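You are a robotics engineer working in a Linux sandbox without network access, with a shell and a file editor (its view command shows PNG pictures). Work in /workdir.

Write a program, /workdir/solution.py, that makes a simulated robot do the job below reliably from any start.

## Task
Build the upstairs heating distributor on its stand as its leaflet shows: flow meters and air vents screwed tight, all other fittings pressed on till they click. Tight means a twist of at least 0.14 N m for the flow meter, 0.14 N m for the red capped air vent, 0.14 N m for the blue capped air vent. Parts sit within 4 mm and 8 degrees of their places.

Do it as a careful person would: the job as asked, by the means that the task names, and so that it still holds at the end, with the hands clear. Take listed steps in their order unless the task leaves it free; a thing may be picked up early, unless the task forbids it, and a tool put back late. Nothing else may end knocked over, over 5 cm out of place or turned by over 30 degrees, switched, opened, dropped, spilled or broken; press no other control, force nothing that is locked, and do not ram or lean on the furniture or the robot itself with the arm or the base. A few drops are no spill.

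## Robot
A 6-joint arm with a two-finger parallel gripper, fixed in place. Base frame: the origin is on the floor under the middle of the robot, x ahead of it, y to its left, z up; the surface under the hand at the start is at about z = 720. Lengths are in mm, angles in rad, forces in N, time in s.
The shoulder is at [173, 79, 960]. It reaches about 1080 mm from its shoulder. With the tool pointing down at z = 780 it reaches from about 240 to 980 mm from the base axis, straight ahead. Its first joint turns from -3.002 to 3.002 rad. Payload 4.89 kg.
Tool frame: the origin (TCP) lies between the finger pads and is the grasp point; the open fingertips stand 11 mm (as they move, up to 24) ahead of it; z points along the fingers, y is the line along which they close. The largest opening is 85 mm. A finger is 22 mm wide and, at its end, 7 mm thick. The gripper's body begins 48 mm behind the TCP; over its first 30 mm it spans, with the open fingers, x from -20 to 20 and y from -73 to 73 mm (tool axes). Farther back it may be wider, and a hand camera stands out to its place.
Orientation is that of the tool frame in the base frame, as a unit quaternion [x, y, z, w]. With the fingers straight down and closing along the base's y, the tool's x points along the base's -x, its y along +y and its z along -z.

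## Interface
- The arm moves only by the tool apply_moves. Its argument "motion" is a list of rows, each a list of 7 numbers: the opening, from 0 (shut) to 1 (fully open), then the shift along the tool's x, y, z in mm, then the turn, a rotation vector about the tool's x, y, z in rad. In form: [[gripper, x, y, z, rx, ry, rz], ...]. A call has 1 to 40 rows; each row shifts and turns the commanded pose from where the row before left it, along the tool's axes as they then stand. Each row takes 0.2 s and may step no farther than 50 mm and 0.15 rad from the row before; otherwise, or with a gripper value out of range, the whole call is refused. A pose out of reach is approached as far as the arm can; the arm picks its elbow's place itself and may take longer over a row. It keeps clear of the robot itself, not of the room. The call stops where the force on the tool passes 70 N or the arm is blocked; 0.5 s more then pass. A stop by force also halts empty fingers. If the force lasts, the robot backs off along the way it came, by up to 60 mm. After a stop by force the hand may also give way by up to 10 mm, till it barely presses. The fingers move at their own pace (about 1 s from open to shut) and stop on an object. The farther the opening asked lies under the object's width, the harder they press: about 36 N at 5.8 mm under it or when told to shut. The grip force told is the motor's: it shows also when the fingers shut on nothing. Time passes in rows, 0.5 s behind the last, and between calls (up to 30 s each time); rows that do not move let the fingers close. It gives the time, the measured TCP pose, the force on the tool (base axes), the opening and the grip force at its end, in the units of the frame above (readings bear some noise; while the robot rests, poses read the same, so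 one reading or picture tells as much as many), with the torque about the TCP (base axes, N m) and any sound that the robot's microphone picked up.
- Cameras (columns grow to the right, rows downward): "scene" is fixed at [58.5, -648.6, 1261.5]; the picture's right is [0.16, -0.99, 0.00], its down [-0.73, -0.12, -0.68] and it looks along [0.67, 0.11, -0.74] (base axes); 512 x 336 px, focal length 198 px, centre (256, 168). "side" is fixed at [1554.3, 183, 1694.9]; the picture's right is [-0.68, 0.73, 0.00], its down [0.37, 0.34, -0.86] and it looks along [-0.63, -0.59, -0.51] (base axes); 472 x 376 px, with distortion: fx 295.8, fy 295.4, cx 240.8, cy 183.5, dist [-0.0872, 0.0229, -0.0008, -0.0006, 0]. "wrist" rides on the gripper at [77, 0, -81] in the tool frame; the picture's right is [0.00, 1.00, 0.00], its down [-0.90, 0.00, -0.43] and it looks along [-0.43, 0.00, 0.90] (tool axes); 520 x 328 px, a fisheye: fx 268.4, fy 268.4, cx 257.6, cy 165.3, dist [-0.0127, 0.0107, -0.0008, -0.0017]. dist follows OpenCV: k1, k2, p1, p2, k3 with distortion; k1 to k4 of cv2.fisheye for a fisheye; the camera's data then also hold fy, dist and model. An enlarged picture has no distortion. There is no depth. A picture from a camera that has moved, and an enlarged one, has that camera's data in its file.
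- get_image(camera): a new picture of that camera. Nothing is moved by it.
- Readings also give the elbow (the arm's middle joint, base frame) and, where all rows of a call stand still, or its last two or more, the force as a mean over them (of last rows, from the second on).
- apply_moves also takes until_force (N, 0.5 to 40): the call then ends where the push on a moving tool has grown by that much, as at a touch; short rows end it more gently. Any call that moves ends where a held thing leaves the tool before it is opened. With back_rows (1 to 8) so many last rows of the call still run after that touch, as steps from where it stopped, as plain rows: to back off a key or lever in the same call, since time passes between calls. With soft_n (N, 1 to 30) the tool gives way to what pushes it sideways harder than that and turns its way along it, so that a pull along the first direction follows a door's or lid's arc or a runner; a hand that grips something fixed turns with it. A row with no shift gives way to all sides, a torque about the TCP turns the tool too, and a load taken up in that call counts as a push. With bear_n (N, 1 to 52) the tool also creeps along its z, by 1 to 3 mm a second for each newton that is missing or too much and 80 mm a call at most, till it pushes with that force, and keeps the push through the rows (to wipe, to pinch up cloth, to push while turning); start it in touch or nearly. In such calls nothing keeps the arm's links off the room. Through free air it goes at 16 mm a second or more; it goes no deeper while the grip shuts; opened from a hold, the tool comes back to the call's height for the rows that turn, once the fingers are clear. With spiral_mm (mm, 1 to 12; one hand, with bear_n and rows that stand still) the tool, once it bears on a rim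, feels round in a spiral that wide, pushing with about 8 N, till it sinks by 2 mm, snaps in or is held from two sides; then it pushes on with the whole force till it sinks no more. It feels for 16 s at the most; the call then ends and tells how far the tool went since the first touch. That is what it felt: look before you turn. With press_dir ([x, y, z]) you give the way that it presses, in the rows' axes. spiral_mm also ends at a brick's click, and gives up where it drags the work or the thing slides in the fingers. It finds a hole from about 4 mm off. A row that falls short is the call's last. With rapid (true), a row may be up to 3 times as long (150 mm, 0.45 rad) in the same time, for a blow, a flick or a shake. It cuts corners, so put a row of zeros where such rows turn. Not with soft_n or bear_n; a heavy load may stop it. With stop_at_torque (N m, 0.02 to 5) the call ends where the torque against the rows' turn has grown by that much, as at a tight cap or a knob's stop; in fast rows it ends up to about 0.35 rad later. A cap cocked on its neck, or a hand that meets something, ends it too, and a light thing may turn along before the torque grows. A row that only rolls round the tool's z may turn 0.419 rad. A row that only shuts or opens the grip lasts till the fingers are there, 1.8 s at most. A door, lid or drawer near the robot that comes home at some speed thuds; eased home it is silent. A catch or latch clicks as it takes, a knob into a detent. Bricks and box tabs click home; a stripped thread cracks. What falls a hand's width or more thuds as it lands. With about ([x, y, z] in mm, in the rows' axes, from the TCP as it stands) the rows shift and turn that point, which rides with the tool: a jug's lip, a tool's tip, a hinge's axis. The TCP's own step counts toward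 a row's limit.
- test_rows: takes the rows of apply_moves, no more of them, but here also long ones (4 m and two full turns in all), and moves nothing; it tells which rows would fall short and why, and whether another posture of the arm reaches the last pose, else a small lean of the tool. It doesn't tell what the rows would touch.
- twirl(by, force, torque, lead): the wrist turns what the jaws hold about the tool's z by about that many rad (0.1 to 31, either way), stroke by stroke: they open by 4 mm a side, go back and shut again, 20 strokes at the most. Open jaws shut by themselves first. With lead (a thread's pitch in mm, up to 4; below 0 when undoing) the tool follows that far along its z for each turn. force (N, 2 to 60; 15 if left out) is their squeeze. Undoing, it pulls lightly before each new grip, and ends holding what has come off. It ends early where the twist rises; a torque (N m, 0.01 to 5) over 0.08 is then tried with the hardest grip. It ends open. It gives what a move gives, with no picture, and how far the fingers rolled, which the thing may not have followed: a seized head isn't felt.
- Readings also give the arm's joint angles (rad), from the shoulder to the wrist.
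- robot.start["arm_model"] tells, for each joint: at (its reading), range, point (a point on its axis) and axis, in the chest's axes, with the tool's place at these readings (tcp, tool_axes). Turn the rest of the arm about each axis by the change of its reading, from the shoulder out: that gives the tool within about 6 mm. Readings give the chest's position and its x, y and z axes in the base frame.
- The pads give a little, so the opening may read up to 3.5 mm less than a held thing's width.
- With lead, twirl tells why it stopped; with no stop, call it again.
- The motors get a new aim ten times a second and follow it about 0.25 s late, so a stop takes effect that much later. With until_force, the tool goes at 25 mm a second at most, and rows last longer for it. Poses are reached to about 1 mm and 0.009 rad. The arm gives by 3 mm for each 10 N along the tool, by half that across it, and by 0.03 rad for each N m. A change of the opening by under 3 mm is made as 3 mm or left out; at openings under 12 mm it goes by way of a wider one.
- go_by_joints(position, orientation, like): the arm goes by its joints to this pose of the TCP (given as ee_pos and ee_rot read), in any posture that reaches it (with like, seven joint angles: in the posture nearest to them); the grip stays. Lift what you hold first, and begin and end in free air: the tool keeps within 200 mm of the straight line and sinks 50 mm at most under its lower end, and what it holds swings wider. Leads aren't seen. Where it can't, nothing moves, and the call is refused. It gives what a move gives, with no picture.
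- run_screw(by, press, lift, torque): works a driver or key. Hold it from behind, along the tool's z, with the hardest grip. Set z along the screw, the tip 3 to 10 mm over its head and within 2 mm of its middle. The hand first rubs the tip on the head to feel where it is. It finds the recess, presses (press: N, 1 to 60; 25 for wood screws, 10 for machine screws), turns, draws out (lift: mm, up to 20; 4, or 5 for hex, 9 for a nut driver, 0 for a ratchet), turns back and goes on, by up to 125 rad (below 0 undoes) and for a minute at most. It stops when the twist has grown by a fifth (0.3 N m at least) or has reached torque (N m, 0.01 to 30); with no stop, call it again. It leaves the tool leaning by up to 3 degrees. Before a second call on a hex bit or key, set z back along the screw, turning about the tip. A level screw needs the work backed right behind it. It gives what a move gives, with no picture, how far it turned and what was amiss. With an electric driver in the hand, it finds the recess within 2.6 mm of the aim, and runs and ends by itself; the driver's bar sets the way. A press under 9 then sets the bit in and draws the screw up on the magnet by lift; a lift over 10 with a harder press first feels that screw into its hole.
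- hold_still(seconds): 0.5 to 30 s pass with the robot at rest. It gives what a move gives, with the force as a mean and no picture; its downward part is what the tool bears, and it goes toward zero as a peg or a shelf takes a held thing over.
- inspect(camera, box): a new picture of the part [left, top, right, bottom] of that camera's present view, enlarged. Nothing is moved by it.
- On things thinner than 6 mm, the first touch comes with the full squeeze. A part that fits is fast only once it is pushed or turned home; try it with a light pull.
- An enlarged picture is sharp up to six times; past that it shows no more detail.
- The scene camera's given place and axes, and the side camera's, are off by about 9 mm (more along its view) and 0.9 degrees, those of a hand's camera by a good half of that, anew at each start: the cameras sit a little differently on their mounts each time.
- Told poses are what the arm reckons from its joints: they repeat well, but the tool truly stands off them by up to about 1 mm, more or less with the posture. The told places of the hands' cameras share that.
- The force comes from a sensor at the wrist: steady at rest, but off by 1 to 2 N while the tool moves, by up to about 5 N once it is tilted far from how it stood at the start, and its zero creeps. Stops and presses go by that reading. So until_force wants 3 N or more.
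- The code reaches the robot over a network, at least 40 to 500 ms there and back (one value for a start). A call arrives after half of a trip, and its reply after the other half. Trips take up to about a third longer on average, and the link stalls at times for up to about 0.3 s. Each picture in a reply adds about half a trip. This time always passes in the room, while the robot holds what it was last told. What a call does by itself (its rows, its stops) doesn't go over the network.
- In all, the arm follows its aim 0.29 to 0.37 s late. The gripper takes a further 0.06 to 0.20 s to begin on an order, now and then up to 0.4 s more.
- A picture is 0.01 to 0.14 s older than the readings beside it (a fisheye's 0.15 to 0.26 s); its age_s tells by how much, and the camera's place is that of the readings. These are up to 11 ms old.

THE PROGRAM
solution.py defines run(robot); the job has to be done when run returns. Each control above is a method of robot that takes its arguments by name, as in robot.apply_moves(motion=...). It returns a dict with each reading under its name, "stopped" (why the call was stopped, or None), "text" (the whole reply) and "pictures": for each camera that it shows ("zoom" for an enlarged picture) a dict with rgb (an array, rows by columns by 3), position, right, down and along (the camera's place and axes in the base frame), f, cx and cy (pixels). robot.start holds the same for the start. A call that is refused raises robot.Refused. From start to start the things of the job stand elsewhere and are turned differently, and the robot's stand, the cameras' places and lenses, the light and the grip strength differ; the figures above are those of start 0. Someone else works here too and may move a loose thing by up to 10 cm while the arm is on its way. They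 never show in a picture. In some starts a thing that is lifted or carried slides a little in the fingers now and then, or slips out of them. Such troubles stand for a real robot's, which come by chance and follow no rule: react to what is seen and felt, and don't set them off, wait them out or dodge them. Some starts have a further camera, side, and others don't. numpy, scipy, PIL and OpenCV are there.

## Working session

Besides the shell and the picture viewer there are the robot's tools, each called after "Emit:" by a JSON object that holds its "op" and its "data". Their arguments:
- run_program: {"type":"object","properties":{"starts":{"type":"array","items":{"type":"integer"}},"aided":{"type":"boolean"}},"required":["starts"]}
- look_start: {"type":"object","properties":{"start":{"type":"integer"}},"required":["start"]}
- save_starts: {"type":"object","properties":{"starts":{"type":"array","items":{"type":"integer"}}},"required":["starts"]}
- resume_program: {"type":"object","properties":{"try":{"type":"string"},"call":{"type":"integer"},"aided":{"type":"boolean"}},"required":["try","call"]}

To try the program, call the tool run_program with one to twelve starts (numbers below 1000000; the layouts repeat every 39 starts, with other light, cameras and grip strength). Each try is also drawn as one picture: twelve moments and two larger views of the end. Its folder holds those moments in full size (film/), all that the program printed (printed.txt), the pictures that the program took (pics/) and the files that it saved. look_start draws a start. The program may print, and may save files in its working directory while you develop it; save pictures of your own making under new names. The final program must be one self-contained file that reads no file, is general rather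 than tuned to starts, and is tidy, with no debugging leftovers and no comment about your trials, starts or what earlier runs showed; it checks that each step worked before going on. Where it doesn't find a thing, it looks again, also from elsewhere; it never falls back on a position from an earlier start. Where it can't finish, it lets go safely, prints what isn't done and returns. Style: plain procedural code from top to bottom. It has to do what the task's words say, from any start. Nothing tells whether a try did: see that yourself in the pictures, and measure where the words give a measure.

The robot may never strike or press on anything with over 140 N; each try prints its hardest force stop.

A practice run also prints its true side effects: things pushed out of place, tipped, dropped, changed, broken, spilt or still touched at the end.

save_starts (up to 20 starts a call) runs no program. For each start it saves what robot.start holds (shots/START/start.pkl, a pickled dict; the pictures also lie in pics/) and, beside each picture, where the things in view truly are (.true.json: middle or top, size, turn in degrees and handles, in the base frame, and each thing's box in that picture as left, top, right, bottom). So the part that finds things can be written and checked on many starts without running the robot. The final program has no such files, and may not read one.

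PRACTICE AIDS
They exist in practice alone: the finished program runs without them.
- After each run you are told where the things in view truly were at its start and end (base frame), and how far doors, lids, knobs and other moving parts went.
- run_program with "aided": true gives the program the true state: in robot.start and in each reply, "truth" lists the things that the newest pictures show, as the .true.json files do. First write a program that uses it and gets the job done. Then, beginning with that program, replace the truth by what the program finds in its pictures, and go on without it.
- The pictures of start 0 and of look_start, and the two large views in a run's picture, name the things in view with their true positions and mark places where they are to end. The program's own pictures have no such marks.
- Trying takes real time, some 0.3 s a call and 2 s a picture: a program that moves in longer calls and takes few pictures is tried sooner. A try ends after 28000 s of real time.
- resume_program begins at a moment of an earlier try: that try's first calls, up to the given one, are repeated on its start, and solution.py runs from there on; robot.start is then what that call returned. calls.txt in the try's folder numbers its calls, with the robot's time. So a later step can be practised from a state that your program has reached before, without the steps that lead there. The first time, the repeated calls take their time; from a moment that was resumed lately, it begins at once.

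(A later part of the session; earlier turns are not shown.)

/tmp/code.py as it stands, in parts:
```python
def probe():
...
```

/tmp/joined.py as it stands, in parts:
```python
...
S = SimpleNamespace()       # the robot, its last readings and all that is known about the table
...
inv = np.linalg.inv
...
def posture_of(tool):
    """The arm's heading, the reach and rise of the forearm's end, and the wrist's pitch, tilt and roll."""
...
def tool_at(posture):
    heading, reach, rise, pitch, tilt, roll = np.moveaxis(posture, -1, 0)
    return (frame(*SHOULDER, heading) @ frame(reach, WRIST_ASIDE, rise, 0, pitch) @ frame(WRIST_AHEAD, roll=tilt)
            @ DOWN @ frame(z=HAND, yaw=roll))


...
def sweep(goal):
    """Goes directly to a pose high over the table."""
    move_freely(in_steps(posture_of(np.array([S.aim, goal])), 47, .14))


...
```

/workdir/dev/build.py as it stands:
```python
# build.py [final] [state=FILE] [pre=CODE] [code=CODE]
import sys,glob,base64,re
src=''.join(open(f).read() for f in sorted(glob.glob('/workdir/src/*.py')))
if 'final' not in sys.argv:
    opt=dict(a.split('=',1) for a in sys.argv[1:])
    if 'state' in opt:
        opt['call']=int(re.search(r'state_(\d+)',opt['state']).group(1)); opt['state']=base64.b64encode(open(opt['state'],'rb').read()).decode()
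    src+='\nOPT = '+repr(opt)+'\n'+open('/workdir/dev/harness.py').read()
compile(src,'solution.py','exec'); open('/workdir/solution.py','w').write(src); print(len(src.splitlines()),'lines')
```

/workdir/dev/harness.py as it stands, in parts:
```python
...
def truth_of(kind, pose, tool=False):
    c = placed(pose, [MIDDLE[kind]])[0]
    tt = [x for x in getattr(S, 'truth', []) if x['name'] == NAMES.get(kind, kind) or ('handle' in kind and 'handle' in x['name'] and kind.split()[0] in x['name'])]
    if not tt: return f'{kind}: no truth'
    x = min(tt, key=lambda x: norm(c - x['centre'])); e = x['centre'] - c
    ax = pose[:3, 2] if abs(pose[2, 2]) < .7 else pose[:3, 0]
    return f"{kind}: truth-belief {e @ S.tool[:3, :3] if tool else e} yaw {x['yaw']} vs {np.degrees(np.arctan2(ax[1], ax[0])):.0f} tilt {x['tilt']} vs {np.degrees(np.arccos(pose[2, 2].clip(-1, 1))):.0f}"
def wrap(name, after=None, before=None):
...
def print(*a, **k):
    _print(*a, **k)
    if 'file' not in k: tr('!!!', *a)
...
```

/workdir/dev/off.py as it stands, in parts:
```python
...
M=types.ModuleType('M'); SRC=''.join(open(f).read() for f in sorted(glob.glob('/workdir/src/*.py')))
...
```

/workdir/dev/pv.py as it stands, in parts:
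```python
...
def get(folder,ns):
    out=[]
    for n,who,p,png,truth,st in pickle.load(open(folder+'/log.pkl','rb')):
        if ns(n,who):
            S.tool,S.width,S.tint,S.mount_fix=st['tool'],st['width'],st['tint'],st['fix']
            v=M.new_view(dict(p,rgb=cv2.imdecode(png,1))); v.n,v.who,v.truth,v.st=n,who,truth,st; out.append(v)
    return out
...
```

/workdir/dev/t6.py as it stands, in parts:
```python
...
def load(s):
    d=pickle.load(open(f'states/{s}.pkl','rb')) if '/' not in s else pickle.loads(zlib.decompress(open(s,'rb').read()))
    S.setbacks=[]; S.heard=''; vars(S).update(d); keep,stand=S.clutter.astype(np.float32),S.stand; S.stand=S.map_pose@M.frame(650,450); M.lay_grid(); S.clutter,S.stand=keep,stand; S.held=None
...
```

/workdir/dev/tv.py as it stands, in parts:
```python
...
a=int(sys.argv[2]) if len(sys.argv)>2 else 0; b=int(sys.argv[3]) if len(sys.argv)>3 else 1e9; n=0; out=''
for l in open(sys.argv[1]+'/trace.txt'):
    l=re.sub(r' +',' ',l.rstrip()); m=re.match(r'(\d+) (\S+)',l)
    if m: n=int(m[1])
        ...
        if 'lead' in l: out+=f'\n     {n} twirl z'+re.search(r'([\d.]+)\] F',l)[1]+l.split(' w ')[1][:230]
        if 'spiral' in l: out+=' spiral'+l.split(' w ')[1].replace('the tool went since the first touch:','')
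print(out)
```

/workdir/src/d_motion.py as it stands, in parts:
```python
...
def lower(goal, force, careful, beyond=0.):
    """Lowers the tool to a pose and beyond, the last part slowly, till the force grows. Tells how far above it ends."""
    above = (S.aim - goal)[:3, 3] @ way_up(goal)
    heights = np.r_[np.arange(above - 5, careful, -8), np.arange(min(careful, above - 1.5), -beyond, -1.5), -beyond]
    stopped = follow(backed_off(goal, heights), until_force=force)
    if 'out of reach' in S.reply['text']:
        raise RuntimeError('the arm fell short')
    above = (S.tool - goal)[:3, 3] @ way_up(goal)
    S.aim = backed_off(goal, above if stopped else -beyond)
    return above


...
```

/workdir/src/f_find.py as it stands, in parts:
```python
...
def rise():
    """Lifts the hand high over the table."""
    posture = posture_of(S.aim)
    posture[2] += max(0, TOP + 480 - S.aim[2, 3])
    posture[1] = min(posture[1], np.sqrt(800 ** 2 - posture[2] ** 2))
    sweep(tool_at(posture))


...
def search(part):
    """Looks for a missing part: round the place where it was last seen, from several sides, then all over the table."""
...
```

View /workdir/runs/019_start9/film.png

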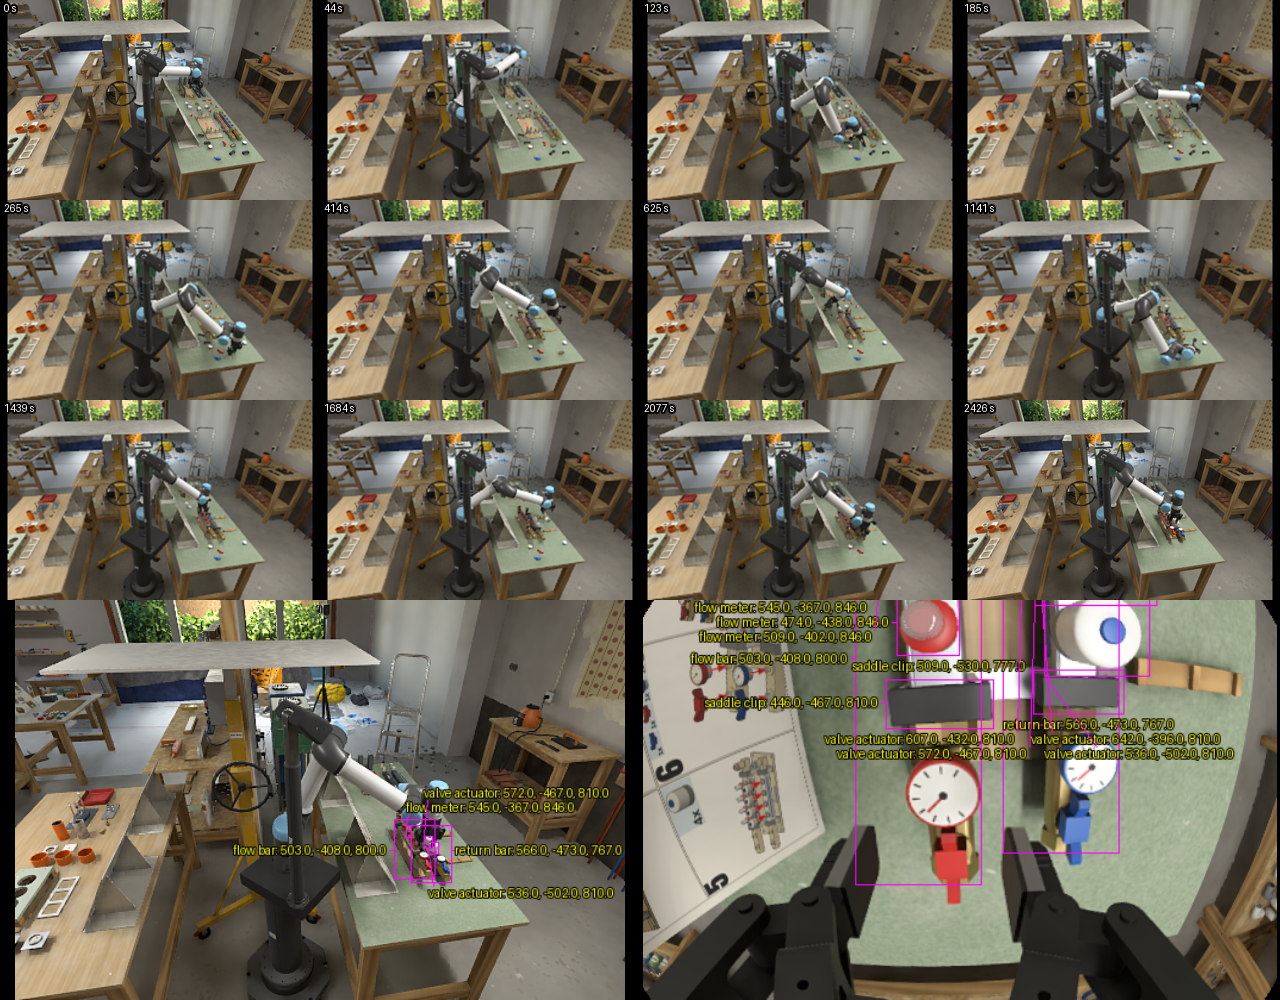

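```bash
cd /workdir && cat > dev/tt.py <<'EOF'
# raw trace lines: tt.py 019s9 from to
import sys,re
f='runs/'+sys.argv[1].replace('s','_start'); n=0
for a,b in zip(sys.argv[2::2],sys.argv[3::2]):
  for l in open(f+'/trace.txt'):
    l=re.sub(r' +',' ',l.rstrip()); m=re.match(r'(\d+) (\S+)',l)
    if m: n=int(m[1])
    if int(a)<=n<=int(b):
        l=l.replace('; the commanded pose is now the measured one','').replace('the tool went since the first touch','went').replace('it sank and bears again, or is held from two sides','SANK').replace("'",'').replace('until_force','uf').replace('truth-belief','')
        print(re.sub(r' T \[.*?\]','',l)[:300] if '-T' not in sys.argv else l[:300])
  print()
EOF
python dev/tt.py 019s9 424 430 478 480 547 553 576 583 596 599 613 619 630 636 650 655 669 673
```

```text
424 press_on/bring/travel 15 t 1582.6 [536.8, -500.5, 854.3] F [-0.9, -0.8, 0.7] w 39.2
425 press_on/lower 15 {uf: 4} t 1586.5 [537.5, -500.8, 825.6] F [-0.6, -1.2, 1.6] w 39.2 STOP
 above 1.8
426 press_on/feel_in 3 {bear_n: 20, spiral_mm: 5} t 1594.6 [538.4, -503.0, 825.9] F [-0.2, -0.1, 2.5] w 39.2 went: [0.7, -2.4, 0.3] stopped in row 3: SANK
427 press_on/back_off 3 t 1596.2 [538.7, -503.2, 827.9] F [-1.1, -1.0, 0.5] w 39.2
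428 press_on/lower 11 {uf: 22} t 1599.0 [538.9, -502.2, 825.1] F [-0.9, -0.2, 2.7] w 39.2 STOP
 above 1.3
429 press_on/back_off 3 t 1600.7 [538.8, -502.7, 828.3] F [-1.7, 2.5, 1.8] w 39.2
430 press_on/lower 13 {uf: 32} t 1604.3 [538.3, -502.4, 819.6] F [-3.7, 7.9, 22.8] w 39.2 heard: snap
 above -4.2

478 press_on/bring/travel 14 t 1737.4 [607.6, -429.0, 852.9] F [-0.5, -1.2, 0.5] w 39.2
479 press_on/lower 15 {uf: 4} t 1740.8 [608.3, -429.7, 828.5] F [0.1, -2.1, 1.3] w 39.2 STOP
 above 5.4
480 press_on/feel_in 3 {bear_n: 20, spiral_mm: 5} t 1758.3 [609.1, -431.4, 828.3] F [-4.0, 1.6, 7.8] w 39.2 went: [0.9, -1.3, -0.1]
!!! Setback: the actuator did not find its stud.

547 take/lower 9 {uf: 7} t 1931.4 [228.1, -634.5, 747.3] F [-1.6, 1.0, 1.6] w 70.4
 above 0.1
548 take/grip 1 t 1933.9 [228.1, -634.4, 747.3] F [-1.3, 0.7, 1.3] w 54.0
549 take/back_off 5 t 1935.9 [227.9, -634.5, 807.4] F [-1.5, 1.0, 0.6] w 54.0
550 set_down/bring/travel 18 t 1940.0 [191.1, -606.3, 893.4] F [0.1, -2.1, -3.4] w 54.0 out of reach, approached as far as the arm can: row 15 (row 15: the arm would meet the robots body; short by 7.0 mm and 0.035 rad)
!!! Setback: the arm fell short (None).
551 recover/back_off 5 t 1941.4 [191.1, -606.3, 896.1] F [-0.2, -1.8, -3.5] w 54.0 out of reach, approached as far as the arm can: row 2 (row 2: the arm would meet the robots body; short by 6.0 mm and 0.0 rad)
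552 set_down/bring/travel 18 t 1942.6 [191.1, -606.2, 896.1] F [-0.1, -1.9, -3.2] w 54.0 out of reach, approached as far as the arm can: row 1 (row 1: the arm would meet the robots body; short by 30.0 mm and 0.0 rad)
!!! Setback: the arm fell short (None).
553 recover/back_off 5 t 1944.0 [191.1, -606.2, 896.1] F [0.1, -1.7, -3.0] w 54.0 out of reach, approached as far as the arm can: row 2 (row 2: the arm would meet the robots body; short by 6.0 mm and 0.0 rad)

576 take/grip 1 t 1999.2 [204.5, -615.3, 753.4] F [-0.9, -1.3, 1.2] w 54.0
577 take/back_off 5 t 2001.2 [204.6, -615.1, 812.7] F [-1.1, -1.1, 0.7] w 54.0
578 press_on/bring/travel 9 t 2004.1 [441.6, -597.2, 847.9] F [-1.0, -1.1, 1.2] w 54.0
579 press_on/lower 15 {uf: 4} t 2006.9 [441.9, -597.9, 827.0] F [-0.4, -2.1, 2.0] w 54.0 STOP
 above 10.1
580 press_on/feel_in 3 {bear_n: 20, spiral_mm: 5} t 2016.3 [442.6, -599.8, 815.1] F [-0.5, -1.2, 4.1] w 54.0 went: [1.2, -2.4, -3.5] stopped in row 3: SANK
581 press_on/back_off 3 t 2017.9 [442.7, -599.8, 818.1] F [-1.3, -1.0, 0.9] w 54.0
582 press_on/lower 9 {uf: 22} t 2020.7 [442.9, -599.8, 813.8] F [-3.2, 3.8, 19.3] w 54.0
 above -3.1
583 press_on/lower 3 {uf: 32} t 2022.3 [443.6, -600.3, 811.8] F [-2.7, 3.4, 20.9] w 54.0
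 above -5.1
!!! Setback: the blue handle did not click.

596 take/back_off 5 t 2053.1 [202.9, -615.5, 813.3] F [-1.5, -1.1, 0.8] w 54.0
597 press_on/bring/travel 9 t 2056.0 [442.1, -597.1, 846.9] F [-1.4, -1.5, 1.3] w 54.0
598 press_on/lower 15 {uf: 4} t 2058.8 [441.8, -597.6, 826.4] F [-1.5, -1.7, 1.2] w 54.0 STOP
 above 9.5
599 press_on/feel_in 3 {bear_n: 20, spiral_mm: 5} t 2077.0 [440.7, -596.5, 818.0] F [14.2, 0.2, 8.8] w 54.0 went: [-1.3, 1.2, -0.5]
!!! Setback: the blue handle did not find its stud.

613 press_on/bring/travel 9 t 2108.3 [441.3, -596.6, 844.7] F [-1.2, -1.5, 1.5] w 18.8
614 press_on/lower 15 {uf: 4} t 2112.2 [440.7, -597.2, 817.6] F [-1.4, -1.6, 2.4] w 18.8 STOP
 above 1.9
615 press_on/feel_in 3 {bear_n: 20, spiral_mm: 5} t 2120.1 [442.2, -599.5, 817.8] F [-2.2, -0.4, 3.5] w 18.8 went: [1.4, -2.4, 0.2] stopped in row 3: SANK
616 press_on/back_off 3 t 2121.7 [442.3, -599.9, 820.1] F [-1.8, -1.1, 1.9] w 18.8
617 press_on/lower 11 {uf: 22} t 2124.4 [442.1, -599.6, 817.4] F [-3.3, 1.9, 3.7] w 18.8 STOP
 above 1.7
618 press_on/back_off 3 t 2126.0 [442.0, -599.6, 819.5] F [-3.7, 1.9, 2.4] w 18.8
619 press_on/lower 13 {uf: 32} t 2129.6 [441.6, -599.5, 811.6] F [-7.2, 7.7, 25.7] w 18.8 heard: snap
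 above -4.1

630 press_on/bring/travel 9 t 2152.7 [377.1, -533.1, 874.5] F [-1.4, -1.3, 1.3] w 54.0
631 press_on/lower 15 {uf: 4} t 2156.4 [377.1, -533.1, 847.0] F [-0.9, -1.5, 2.5] w 54.0 STOP
 above 2.2
632 press_on/feel_in 3 {bear_n: 20, spiral_mm: 5} t 2171.4 [379.7, -533.2, 845.8] F [-2.6, -1.1, 3.7] w 54.0 went: [2.5, 0.4, -1.1] stopped in row 3: SANK
633 press_on/back_off 3 t 2173.0 [380.0, -532.8, 848.4] F [-1.4, -1.6, 0.8] w 54.0
634 press_on/lower 11 {uf: 22} t 2176.3 [379.9, -533.7, 843.8] F [-1.2, -0.5, 1.7] w 54.0 STOP
 above -1.0
635 press_on/back_off 3 t 2177.8 [380.2, -533.6, 846.8] F [-1.4, -1.2, 0.9] w 54.0
636 press_on/lower 12 {uf: 32} t 2181.2 [380.2, -534.1, 839.1] F [-0.9, 0.8, 20.5] w 54.0
 above -5.7
!!! Setback: the red handle did not click.

650 press_on/bring/travel 9 t 2215.4 [377.7, -532.9, 874.1] F [-1.9, -1.6, 1.0] w 54.0
651 press_on/lower 15 {uf: 4} t 2217.9 [377.3, -532.7, 856.6] F [-1.6, -1.4, 1.6] w 54.0 STOP
 above 12.0
652 press_on/feel_in 3 {bear_n: 20, spiral_mm: 5} t 2223.9 [378.2, -532.9, 845.5] F [-1.3, -1.7, 3.5] w 54.0 went: [1.0, -0.1, -10.9] stopped in row 3: SANK
653 press_on/back_off 3 t 2225.5 [378.2, -532.7, 848.1] F [-1.7, -1.5, 1.0] w 54.0
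654 press_on/lower 11 {uf: 22} t 2228.7 [378.8, -533.4, 841.7] F [-1.3, 1.3, 20.7] w 54.0
 above -2.9
655 press_on/lower 3 {uf: 32} t 2230.2 [379.0, -533.8, 838.5] F [-1.0, 1.1, 20.8] w 54.0
 above -6.1
!!! Setback: the red handle did not click.

669 press_on/bring/travel 9 t 2261.4 [376.9, -532.2, 874.2] F [-2.1, -1.3, 1.0] w 18.8
670 press_on/lower 15 {uf: 4} t 2263.9 [377.6, -532.8, 856.7] F [-0.7, -2.0, 1.5] w 18.8 STOP
 above 12.1
671 press_on/feel_in 3 {bear_n: 20, spiral_mm: 5} t 2268.8 [378.3, -532.7, 848.2] F [-0.6, -0.4, 3.4] w 18.8 went: [0.7, -0.3, -8.5] stopped in row 3: SANK
672 press_on/back_off 3 t 2270.3 [378.1, -532.6, 850.9] F [-1.4, -1.0, 1.6] w 18.8
673 press_on/lower 12 {uf: 22} t 2273.2 [378.7, -532.9, 847.1] F [0.0, 0.6, 1.1] w 18.8 heard: snap STOP
 above 2.5
```

```bash
cd /workdir && tail -c 2500 runs/018_start0/solution.py | head -c 100; grep -n "^OPT" runs/018_start0/solution.py | cut -c1-1800; cat runs/018_start0/printed.txt | head -40; grep -h "out of reach" runs/019_*/trace.txt | sed 's/  */ /g' | cut -c1-260 | awk '{print}' | head -30; head -c 600 runs/019_start9/calls.txt
```

```text
e[:3, 0]
    return f"{kind}: truth-belief {e @ S.tool[:3, :3] if tool else e} yaw {x['yaw']} vs {np1268:OPT = {'pre': "def probe():\n    import re\n    rise(); R=S.robot.r; out=[]\n    for heading in (-1.5,-.7,0.,.7):\n      p0=np.array([heading,450,250,0,0,0.]); sweep(tool_at(p0))\n      for rise_ in (-60,20,100,200,330):\n        for pitch in (-65,-45,-20,0,30,60):\n          for tilt in (-60,-30,0,30,60):\n            ps=np.array([[heading,r,rise_,pitch*DEG,tilt*DEG,0] for r in range(500,99,-20)])\n            T=np.concatenate([tool_at(np.linspace(p0,ps[0],5)[1:-1]),tool_at(ps)]); st=inv(np.concatenate([[S.aim],T[:-1]]))@T\n            rows=np.c_[np.ones(len(T)),st[:,:3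,3],Rotation.from_matrix(st[:,:3,:3]).as_rotvec()]\n            r=R.test_rows(motion=rows.tolist()); out.append((heading,rise_,pitch,tilt,r['text']))\n    pickle.dump(out,open('probe.pkl','wb'))\nsurvey=probe; assemble=lambda:0"}
filled 0 t 184.5 cpu 2 wall 338
546 set_down/bring/travel 18 t 1972.4 [205.2, -539.0, 881.6] F [1.2, 0.9, -0.8] T [-0.07, 0.04, -0.16] w 54.0 out of reach, approached as far as the arm can: row 15 (row 15: the arm would meet the robot's body; short by 9.0 mm and 0.052 rad)
518 take/travel 6 t 1930.4 [145.5, -460.6, 803.9] F [-1.2, 1.6, -2.4] T [-0.13, -0.35, -0.15] w 69.9 out of reach, approached as far as the arm can: row 6 (row 6: the arm would meet the robot's body; short by 7.0 mm and 0.14 rad)
520 recheck/look_at/travel 24 t 1935.6 [130.7, -460.0, 841.5] F [-0.5, 2.4, -1.6] T [-0.2, -0.21, -0.21] w 85.3 out of reach, approached as far as the arm can: row 8 (row 8: the arm would meet the robot's body; short by 4.0 mm and 0.14 rad)
521 recover/back_off 5 t 1937.0 [128.9, -461.1, 844.6] F [0.0, 1.2, -2.2] T [-0.05, -0.22, -0.12] w 85.3 out of reach, approached as far as the arm can: row 2 (row 2: the arm would meet the robot's body; short by 5.0 mm and 0.0 rad)
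522 recheck/look_at/travel 16 t 1938.7 [128.9, -461.2, 844.6] F [0.1, 1.6, -2.0] T [-0.1, -0.19, -0.14] w 85.3 out of reach, approached as far as the arm can: row 1 (row 1: the arm would meet the robot's body; short by 4.0 mm and 0.14 rad)
523 recover/back_off 5 t 1940.2 [129.2, -461.5, 845.5] F [-0.9, 1.0, -1.5] T [-0.04, -0.26, -0.12] w 85.3 out of reach, approached as far as the arm can: row 2 (row 2: the arm would meet the robot's body; short by 6.0 mm and 0.0 rad)
524 recheck/look_at/travel 18 t 1941.9 [129.2, -461.4, 845.5] F [-1.1, 1.3, -1.8] T [-0.07, -0.31, -0.15] w 85.3 out of reach, approached as far as the arm can: row 1 (row 1: the arm would meet the robot's body; short by 4.0 mm and 0.14 rad)
525 recover/back_off 5 t 1943.2 [129.1, -461.5, 845.5] F [-0.9, 0.7, -1.8] T [0.0, -0.29, -0.1] w 85.3 out of reach, approached as far as the arm can: row 1 (row 1: the arm would meet the robot's body; short by 3.0 mm and 0.0 rad)
526 recheck/look_at/travel 19 t 1944.9 [129.1, -461.5, 845.5] F [-0.6, 0.7, -1.9] T [-0.01, -0.26, -0.1] w 85.3 out of reach, approached as far as the arm can: row 1 (row 1: the arm would meet the robot's body; short by 4.0 mm and 0.14 rad)
527 recover/back_off 5 t 1946.1 [129.1, -461.5, 845.5] F [-0.9, 0.7, -2.1] T [0.0, -0.32, -0.09] w 85.3 out of reach, approached as far as the arm can: row 1 (row 1: the arm would meet the robot's body; short by 3.0 mm and 0.0 rad)
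528 recheck/look_at/travel 16 t 1947.8 [128.4, -461.7, 844.8] F [-1.0, 0.9, -1.9] T [-0.02, -0.3, -0.11] w 85.3 out of reach, approached as far as the arm can: row 1 (row 1: the arm would meet the robot's body; short by 5.0 mm and 0.122 rad)
529 recover/back_off 5 t 1949.3 [128.4, -461.8, 844.9] F [-0.7, 0.8, -2.0] T [0.01, -0.27, -0.09] w 85.3 out of reach, approached as far as the arm can: row 2 (row 2: the arm would meet the robot's body; short by 6.0 mm and 0.0 rad)
530 recheck/look_at/travel 14 t 1951.2 [128.4, -461.8, 844.9] F [-0.8, 1.1, -1.6] T [-0.04, -0.24, -0.12] w 85.3 out of reach, approached as far as the arm can: row 1 (row 1: the arm would meet the robot's body; short by 5.0 mm and 0.14 rad)
531 recover/back_off 5 t 1952.4 [128.4, -461.8, 844.9] F [-0.9, 1.0, -2.1] T [-0.02, -0.3, -0.12] w 85.3 out of reach, approached as far as the arm can: row 1 (row 1: the arm would meet the robot's body; short by 3.0 mm and 0.0 rad)
532 recheck/look_at/travel 20 t 1954.1 [128.4, -461.8, 844.9] F [-0.8, 1.2, -2.1] T [-0.04, -0.29, -0.14] w 85.3 out of reach, approached as far as the arm can: row 1 (row 1: the arm would meet the robot's body; short by 3.0 mm and 0.14 rad)
533 recover/back_off 5 t 1955.4 [128.4, -461.8, 844.9] F [-0.9, 0.7, -2.0] T [0.02, -0.27, -0.09] w 85.3 out of reach, approached as far as the arm can: row 1 (row 1: the arm would meet the robot's body; short by 3.0 mm and 0.0 rad)
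534 recheck/look_at/travel 17 t 1957.1 [128.4, -461.8, 844.9] F [-0.8, 1.2, -2.2] T [-0.04, -0.29, -0.14] w 85.3 out of reach, approached as far as the arm can: row 1 (row 1: the arm would meet the robot's body; short by 5.0 mm and 0.14 rad)
535 recover/back_off 5 t 1958.4 [128.4, -461.8, 844.9] F [-1.1, 1.2, -1.9] T [-0.04, -0.29, -0.15] w 85.3 out of reach, approached as far as the arm can: row 1 (row 1: the arm would meet the robot's body; short by 3.0 mm and 0.0 rad)
536 recheck/look_at/travel 13 t 1960.1 [128.4, -461.8, 844.9] F [-0.9, 0.9, -1.8] T [0.0, -0.27, -0.11] w 85.3 out of reach, approached as far as the arm can: row 1 (row 1: the arm would meet the robot's body; short by 4.0 mm and 0.14 rad)
537 recover/back_off 5 t 1961.4 [128.4, -461.8, 844.9] F [-0.8, 1.2, -2.1] T [-0.04, -0.29, -0.12] w 85.3 out of reach, approached as far as the arm can: row 1 (row 1: the arm would meet the robot's body; short by 3.0 mm and 0.0 rad)
538 recheck/look_at/travel 19 t 1963.1 [128.4, -461.8, 844.9] F [-0.8, 1.4, -2.0] T [-0.07, -0.27, -0.16] w 85.3 out of reach, approached as far as the arm can: row 1 (row 1: the arm would meet the robot's body; short by 3.0 mm and 0.14 rad)
539 recover/back_off 5 t 1964.3 [128.4, -461.8, 844.9] F [-0.7, 1.2, -1.8] T [-0.03, -0.24, -0.13] w 85.3 out of reach, approached as far as the arm can: row 1 (row 1: the arm would meet the robot's body; short by 3.0 mm and 0.0 rad)
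540 recheck/look_at/travel 14 t 1966.0 [128.4, -461.8, 844.9] F [-0.6, 1.2, -2.1] T [-0.05, -0.26, -0.14] w 85.3 out of reach, approached as far as the arm can: row 1 (row 1: the arm would meet the robot's body; short by 7.0 mm and 0.14 rad)
541 recover/back_off 5 t 1967.3 [128.4, -461.8, 844.9] F [-0.9, 1.0, -1.9] T [-0.02, -0.28, -0.12] w 85.3 out of reach, approached as far as the arm can: row 1 (row 1: the arm would meet the robot's body; short by 3.0 mm and 0.0 rad)
542 recheck/look_at/travel 21 t 1969.2 [128.4, -461.8, 844.9] F [-0.7, 1.4, -2.1] T [-0.06, -0.27, -0.15] w 85.3 out of reach, approached as far as the arm can: row 1 (row 1: the arm would meet the robot's body; short by 2.0 mm and 0.14 rad)
550 set_down/bring/travel 18 t 1940.0 [191.1, -606.3, 893.4] F [0.1, -2.1, -3.4] T [0.04, -0.35, 0.13] w 54.0 out of reach, approached as far as the arm can: row 15 (row 15: the arm would meet the robot's body; short by 7.0 mm and 0.035 rad)
551 recover/back_off 5 t 1941.4 [191.1, -606.3, 896.1] F [-0.2, -1.8, -3.5] T [0.02, -0.38, 0.11] w 54.0 out of reach, approached as far as the arm can: row 2 (row 2: the arm would meet the robot's body; short by 6.0 mm and 0.0 rad)
552 set_down/bring/travel 18 t 1942.6 [191.1, -606.2, 896.1] F [-0.1, -1.9, -3.2] T [0.06, -0.35, 0.11] w 54.0 out of reach, approached as far as the arm can: row 1 (row 1: the arm would meet the robot's body; short by 30.0 mm and 0.0 rad)
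553 recover/back_off 5 t 1944.0 [191.1, -606.2, 896.1] F [0.1, -1.7, -3.0] T [0.02, -0.3, 0.09] w 54.0 out of reach, approached as far as the arm can: row 2 (row 2: the arm would meet the robot's body; short by 6.0 mm and 0.0 rad)
1 1.5 s apply_moves
2 3.6 s apply_moves
3 4.3 s inspect
4 5.7 s apply_moves
5 12.1 s apply_moves
6 12.9 s inspect
7 14.9 s apply_moves
8 15.7 s inspect
9 17.6 s apply_moves
10 18.4 s inspect
11 20.3 s apply_moves
12 21.1 s inspect
13 30.2 s apply_moves
14 31.8 s apply_moves
15 32.6 s inspect
16 34.5 s apply_moves
17 35.2 s inspect
18 37.2 s apply_moves
19 37.9 s inspect
20 44.2 s apply_moves
21 45.0 s inspect
22 46.9 s apply_moves
23 47.7 s inspect
24 49.6 s apply_moves
25 50.4 s inspect
26 52.3 s apply_moves
27 53.1 s inspect
28 55.1 s apply_moves
29 55.8 s inspect
30 57.8 s apply_moves
31 58
```

```bash
cd /workdir && python - <<'EOF'
import pickle,re,numpy as np
P=pickle.load(open('runs/018_start0/probe.pkl','rb'))
print(P[0][4][:600]); print(P[7][4][:400])
T={}
for h,r,p,t,txt in P:
    m=re.search(r'rows? (\d+)',txt)
    T[h,r,p,t]=(500-20*(int(m[1])-4)) if m and 'short' in txt else 0
for h in (-1.5,-.7,0.,.7):
    print('heading',h)
    for r in (-60,20,100,200,330):
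        print('%4d'%r,' | '.join(' '.join('%3d'%T[h,r,p,t] for t in (-60,-30,0,30,60)) for p in (-65,-45,-20,0,30,60)))
EOF
cat > /tmp/d3.py <<'EOF'
import sys; sys.path.insert(0,'dev')
from pv import *
for f,ns in (('019_start8',(517,519)),('019_start9',(543,545,558,559)),('019_start2',(539,541))):
  for v in get('runs/'+f,lambda n,w:ns[0]-1<=n<=ns[-1]+1):
    p=M.posture_of(v.tool); print(f,v.n,v.who,v.tool[:3,3],p[:3],np.degrees(p[3:]))
EOF
python /tmp/d3.py
```

```text
would fall short: row 15, 16, 17, 18, 19, 20, 21, 22, 23, 24 (row 15: the arm would meet the robot's body; short by 15.0 mm and 0.0 rad; no clear posture reaches the last pose from here; it does with the tool turned by [0.14, -0.192, -0.087] rad about the base axes)
would fall short: row 22, 23, 24 (row 22: the arm would meet the robot's body; short by 9.0 mm and 0.0 rad; no clear posture reaches the last pose from here; it does with the tool turned by [-0.017, 0.192, -0.192] rad about the base axes)
heading -1.5
 -60 280 140 140 140 140 | 160 140 140 140 140 | 140 160 140 140 140 | 140 200 140 140 140 | 200 260 140 140 140 | 300 320 320 140 160
  20 120 120 120 120 120 | 140 140 140 140 140 | 140 140 140 140 140 | 140 140 140 140 140 | 220 240 240 140 140 | 300 380 380 140 140
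 100 100 100 100 100 100 | 100 100 100 100 100 | 100 100 100 100 100 | 100 100 100 100 100 | 100 240 260 120 100 | 160 240 200 160 100
 200   0   0   0   0   0 |   0   0   0   0   0 |   0   0   0   0   0 |   0   0   0   0   0 |   0 100 120 100   0 | 160 220 240 200   0
 330   0   0   0   0   0 |   0   0   0   0   0 |   0   0   0   0   0 |   0   0   0   0   0 |   0   0   0   0   0 |   0   0 160   0   0
heading -0.7
 -60 280 140 140 140 140 | 160 120 120 120 120 | 140 140 140 140 140 | 120 120 120 140 140 | 180 140 120 140 140 | 280 260 180 140 140
  20 120 120 120 120 120 | 140 140 140 140 140 | 140 140 140 140 140 | 140 140 140 140 140 | 180 180 140 140 140 | 260 280 220 140 140
 100 100 100 100 100 100 | 100 100 100 100 100 | 100 100 100 100 100 | 100 100 100 100 100 | 100 120 140 120 100 | 160 240 200 160 100
 200   0   0   0   0   0 |   0   0   0   0   0 |   0   0   0   0   0 |   0   0   0   0   0 |   0 100 120 100   0 | 160 220 240 200   0
 330   0   0   0   0   0 |   0   0   0   0   0 |   0   0   0   0   0 |   0   0   0   0   0 |   0   0   0   0   0 |   0   0 160   0   0
heading 0.0
 -60 280 140 140 140 140 | 160 140 140 140 140 | 140 140 140 140 140 | 140 140 140 140 140 | 140 160 160 140 140 | 200 220 220 140 140
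  20 120 140 120 120 140 | 140 140 140 140 140 | 140 140 140 140 140 | 140 140 140 140 140 | 140 140 140 140 140 | 200 260 260 140 140
 100 100 100 100 100 100 | 100 100 100 100 100 | 100 100 100 100 100 | 100 100 100 100 100 | 100 120 140 120 100 | 160 220 220 160 100
 200   0   0   0   0   0 |   0   0   0   0   0 |   0   0   0   0   0 |   0   0   0   0   0 |   0 100 120 100   0 | 160 220 240 200   0
 330   0   0   0   0   0 |   0   0   0   0   0 |   0   0   0   0   0 |   0   0   0   0   0 |   0   0   0   0   0 |   0   0 160   0   0
heading 0.7
 -60 280 140 140 140 140 | 160 140 140 140 140 | 140 140 140 140 140 | 140 140 140 140 140 | 140 200 140 140 140 | 220 240 220 140 140
  20 120 140 120 120 140 | 140 140 140 140 140 | 140 140 140 140 140 | 140 140 140 140 140 | 140 180 140 140 140 | 200 300 260 140 140
 100 100 100 100 100 100 | 100 100 100 100 100 | 100 100 100 100 100 | 100 100 100 100 100 | 100 160 140 120 100 | 160 240 200 160 100
 200 180 180 180 180 180 | 180 180 180 180 180 | 180 180 180 180 180 | 180 180 180 180 180 | 180 180 180 180 180 | 180 220 240 200 180
 330 240 240 240 240 240 | 240 240 240 240 240 | 240 240 240 240 240 | 240 240 240 240 240 | 240 240 240 240 240 | 240 240 240 240 240
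019_start8 517 recheck/look_at/picture [ 148.9 -468.4  828.5] [ -1.66 357.02 110.01] [  -0.27   -0.52 -117.79]
019_start9 543 recheck/look_at/picture [ 221.3 -637.2  829.5] [ -1.53 544.88 112.2 ] [ 0.41  0.4  69.81]
019_start9 545 take/picture [ 229.6 -634.6  807.8] [ -1.29 545.02  34.21] [ -3.54 -37.12  84.39]
019_start9 559 recheck/look_at/picture [ 219.  -637.   828.7] [ -1.54 541.6  110.48] [-0.12  0.72 69.6 ]
019_start2 539 recheck/look_at/picture [ 220.6 -550.2  828.1] [ -1.53 457.2  110.26] [ 0.09  0.46 92.66]
019_start2 541 take/picture [ 228.3 -548.8  806.5] [ -1.26 508.71  55.02] [  9.87 -36.61 106.14]
```

```bash
cd /workdir && ls runs/019_start8/film | head -20; python - <<'EOF'
import cv2,glob,numpy as np,pickle
fs=sorted(glob.glob('runs/019_start8/film/*'))
ims=[cv2.imread(f) for f in fs]; print([i.shape for i in ims])
a=[i for i in ims if i.shape==ims[0].shape]
h,w=a[0].shape[:2]
c=lambda i: cv2.resize(i[int(h*.1):int(h*.85),int(w*.25):int(w*.85)],None,fx=1.7,fy=1.7,interpolation=cv2.INTER_CUBIC)
cv2.imwrite('view/a.png',np.hstack([c(a[1]),c(a[11])]))
for s in sorted(glob.glob('shots/*/start.pkl'))[:40]:
    d=pickle.load(open(s,'rb')); print(s.split('/')[1],np.round(d['pictures']['scene']['position']).astype(int).tolist(),end=' ')
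EOF
```

```text
00_0s.png
01_46s.png
02_81s.png
03_175s.png
04_249s.png
05_349s.png
06_492s.png
07_773s.png
08_1098s.png
09_1482s.png
10_1740s.png
11_1969s.png
[(400, 640, 3), (400, 640, 3), (400, 640, 3), (400, 640, 3), (400, 640, 3), (400, 640, 3), (400, 640, 3), (400, 640, 3), (400, 640, 3), (400, 640, 3), (400, 640, 3), (400, 640, 3)]
0 [58, -649, 1262] 1 [-745, -947, 1476] 10 [1000, -1401, 1592] 1001 [738, -1149, 2283] 10010 [6, -1902, 1867] 11 [221, -645, 1259] 12 [227, -646, 1261] 13 [1442, -1274, 1966] 14 [237, -1576, 1466] 15 [767, -1147, 2273] 16 [266, -1184, 1486] 17 [1781, -1691, 2130] 18 [1428, 1555, 1953] 19 [1294, -1484, 1666] 2 [-851, -1228, 1570] 20 [400, -646, 1419] 2002 [401, -643, 1260] 21 [404, 492, 1422] 22 [770, -1801, 1701] 23 [1018, -1722, 1481] 24 [633, -1220, 2209] 25 [1130, -1382, 1713] 26 [615, -1267, 1823] 27 [1634, -1341, 2095] 28 [350, -1220, 1995] 29 [403, -499, 1259] 3 [-876, -753, 2025] 30 [58, -644, 1263] 3003 [398, -646, 1419] 31 [787, -1443, 1434] 32 [224, -500, 1419] 33 [225, -493, 1421] 34 [400, -644, 1260] 35 [520, -1530, 2037] 36 [1525, -780, 2004] 37 [1654, -1721, 1585] 38 [1555, -1443, 1583] 4 [1518, 1392, 2130] 4004 [1378, -1230, 2202] 5 [227, -645, 1262] 
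```

View /workdir/view/a.png

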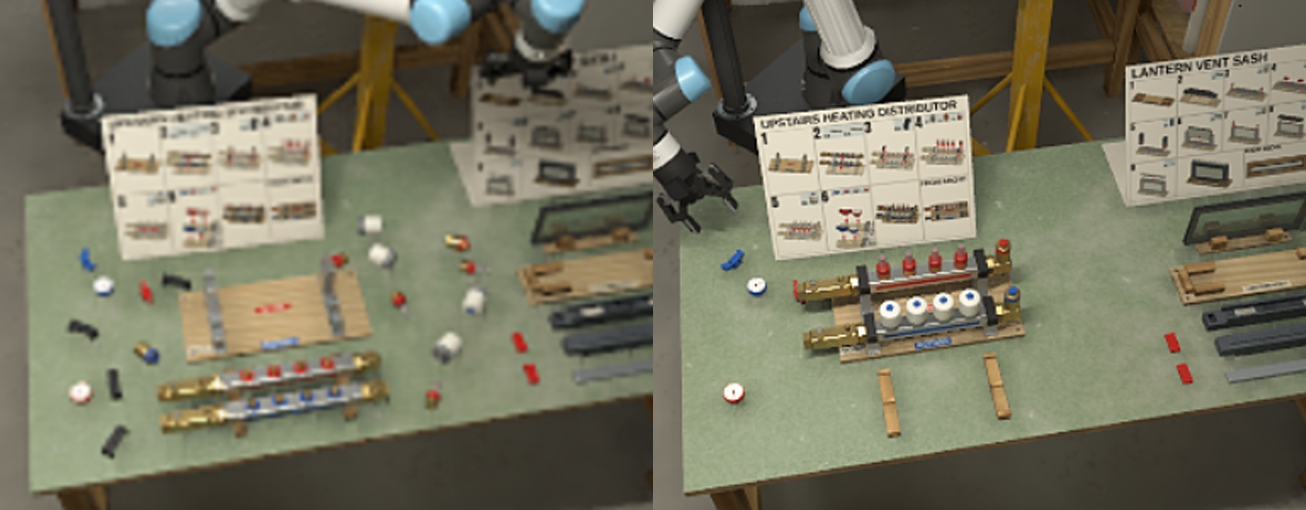

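```bash
cd /workdir && cat > /tmp/pre.py <<'EOF'
def probe():
    import re
    R=S.robot.r; p0=posture_of(S.aim); p0[1:]=450,250,0,0,0
    rise(); sweep(tool_at(p0)); out=''
    for sign in (-1,1):
      for reach,rise_ in ((260,100),(350,110),(450,50),(550,30),(650,30),(780,0),(300,400),(550,400)):
        hs=np.linspace(sign*1.2,sign*2.9,30)
        ps=np.array([[h,reach,rise_,0,0,0] for h in np.r_[np.linspace(p0[0],hs[0],8)[1:-1],hs]])
        T=tool_at(ps); st=inv(np.concatenate([[S.aim],T[:-1]]))@T
        rows=np.c_[np.ones(len(T)),st[:,:3,3],Rotation.from_matrix(st[:,:3,:3]).as_rotvec()]
        try: t=R.test_rows(motion=rows.tolist())['text']
        except R.Refused as e: out+=' REF'; continue
        m=re.search(r'short: rows? (\d+)',t); out+=' %.2f'%ps[int(m[1])-1,0] if m else ' ok'
      out+=' |'
    print(out, S.robot.start['chest position'], S.robot.start['arm_model']['joints'][0] if 'joints' in S.robot.start['arm_model'] else str(S.robot.start['arm_model'])[:200])
survey=probe; assemble=lambda:0
EOF
python dev/build.py pre="$(cat /tmp/pre.py)"
```

```text
1504 lines
```

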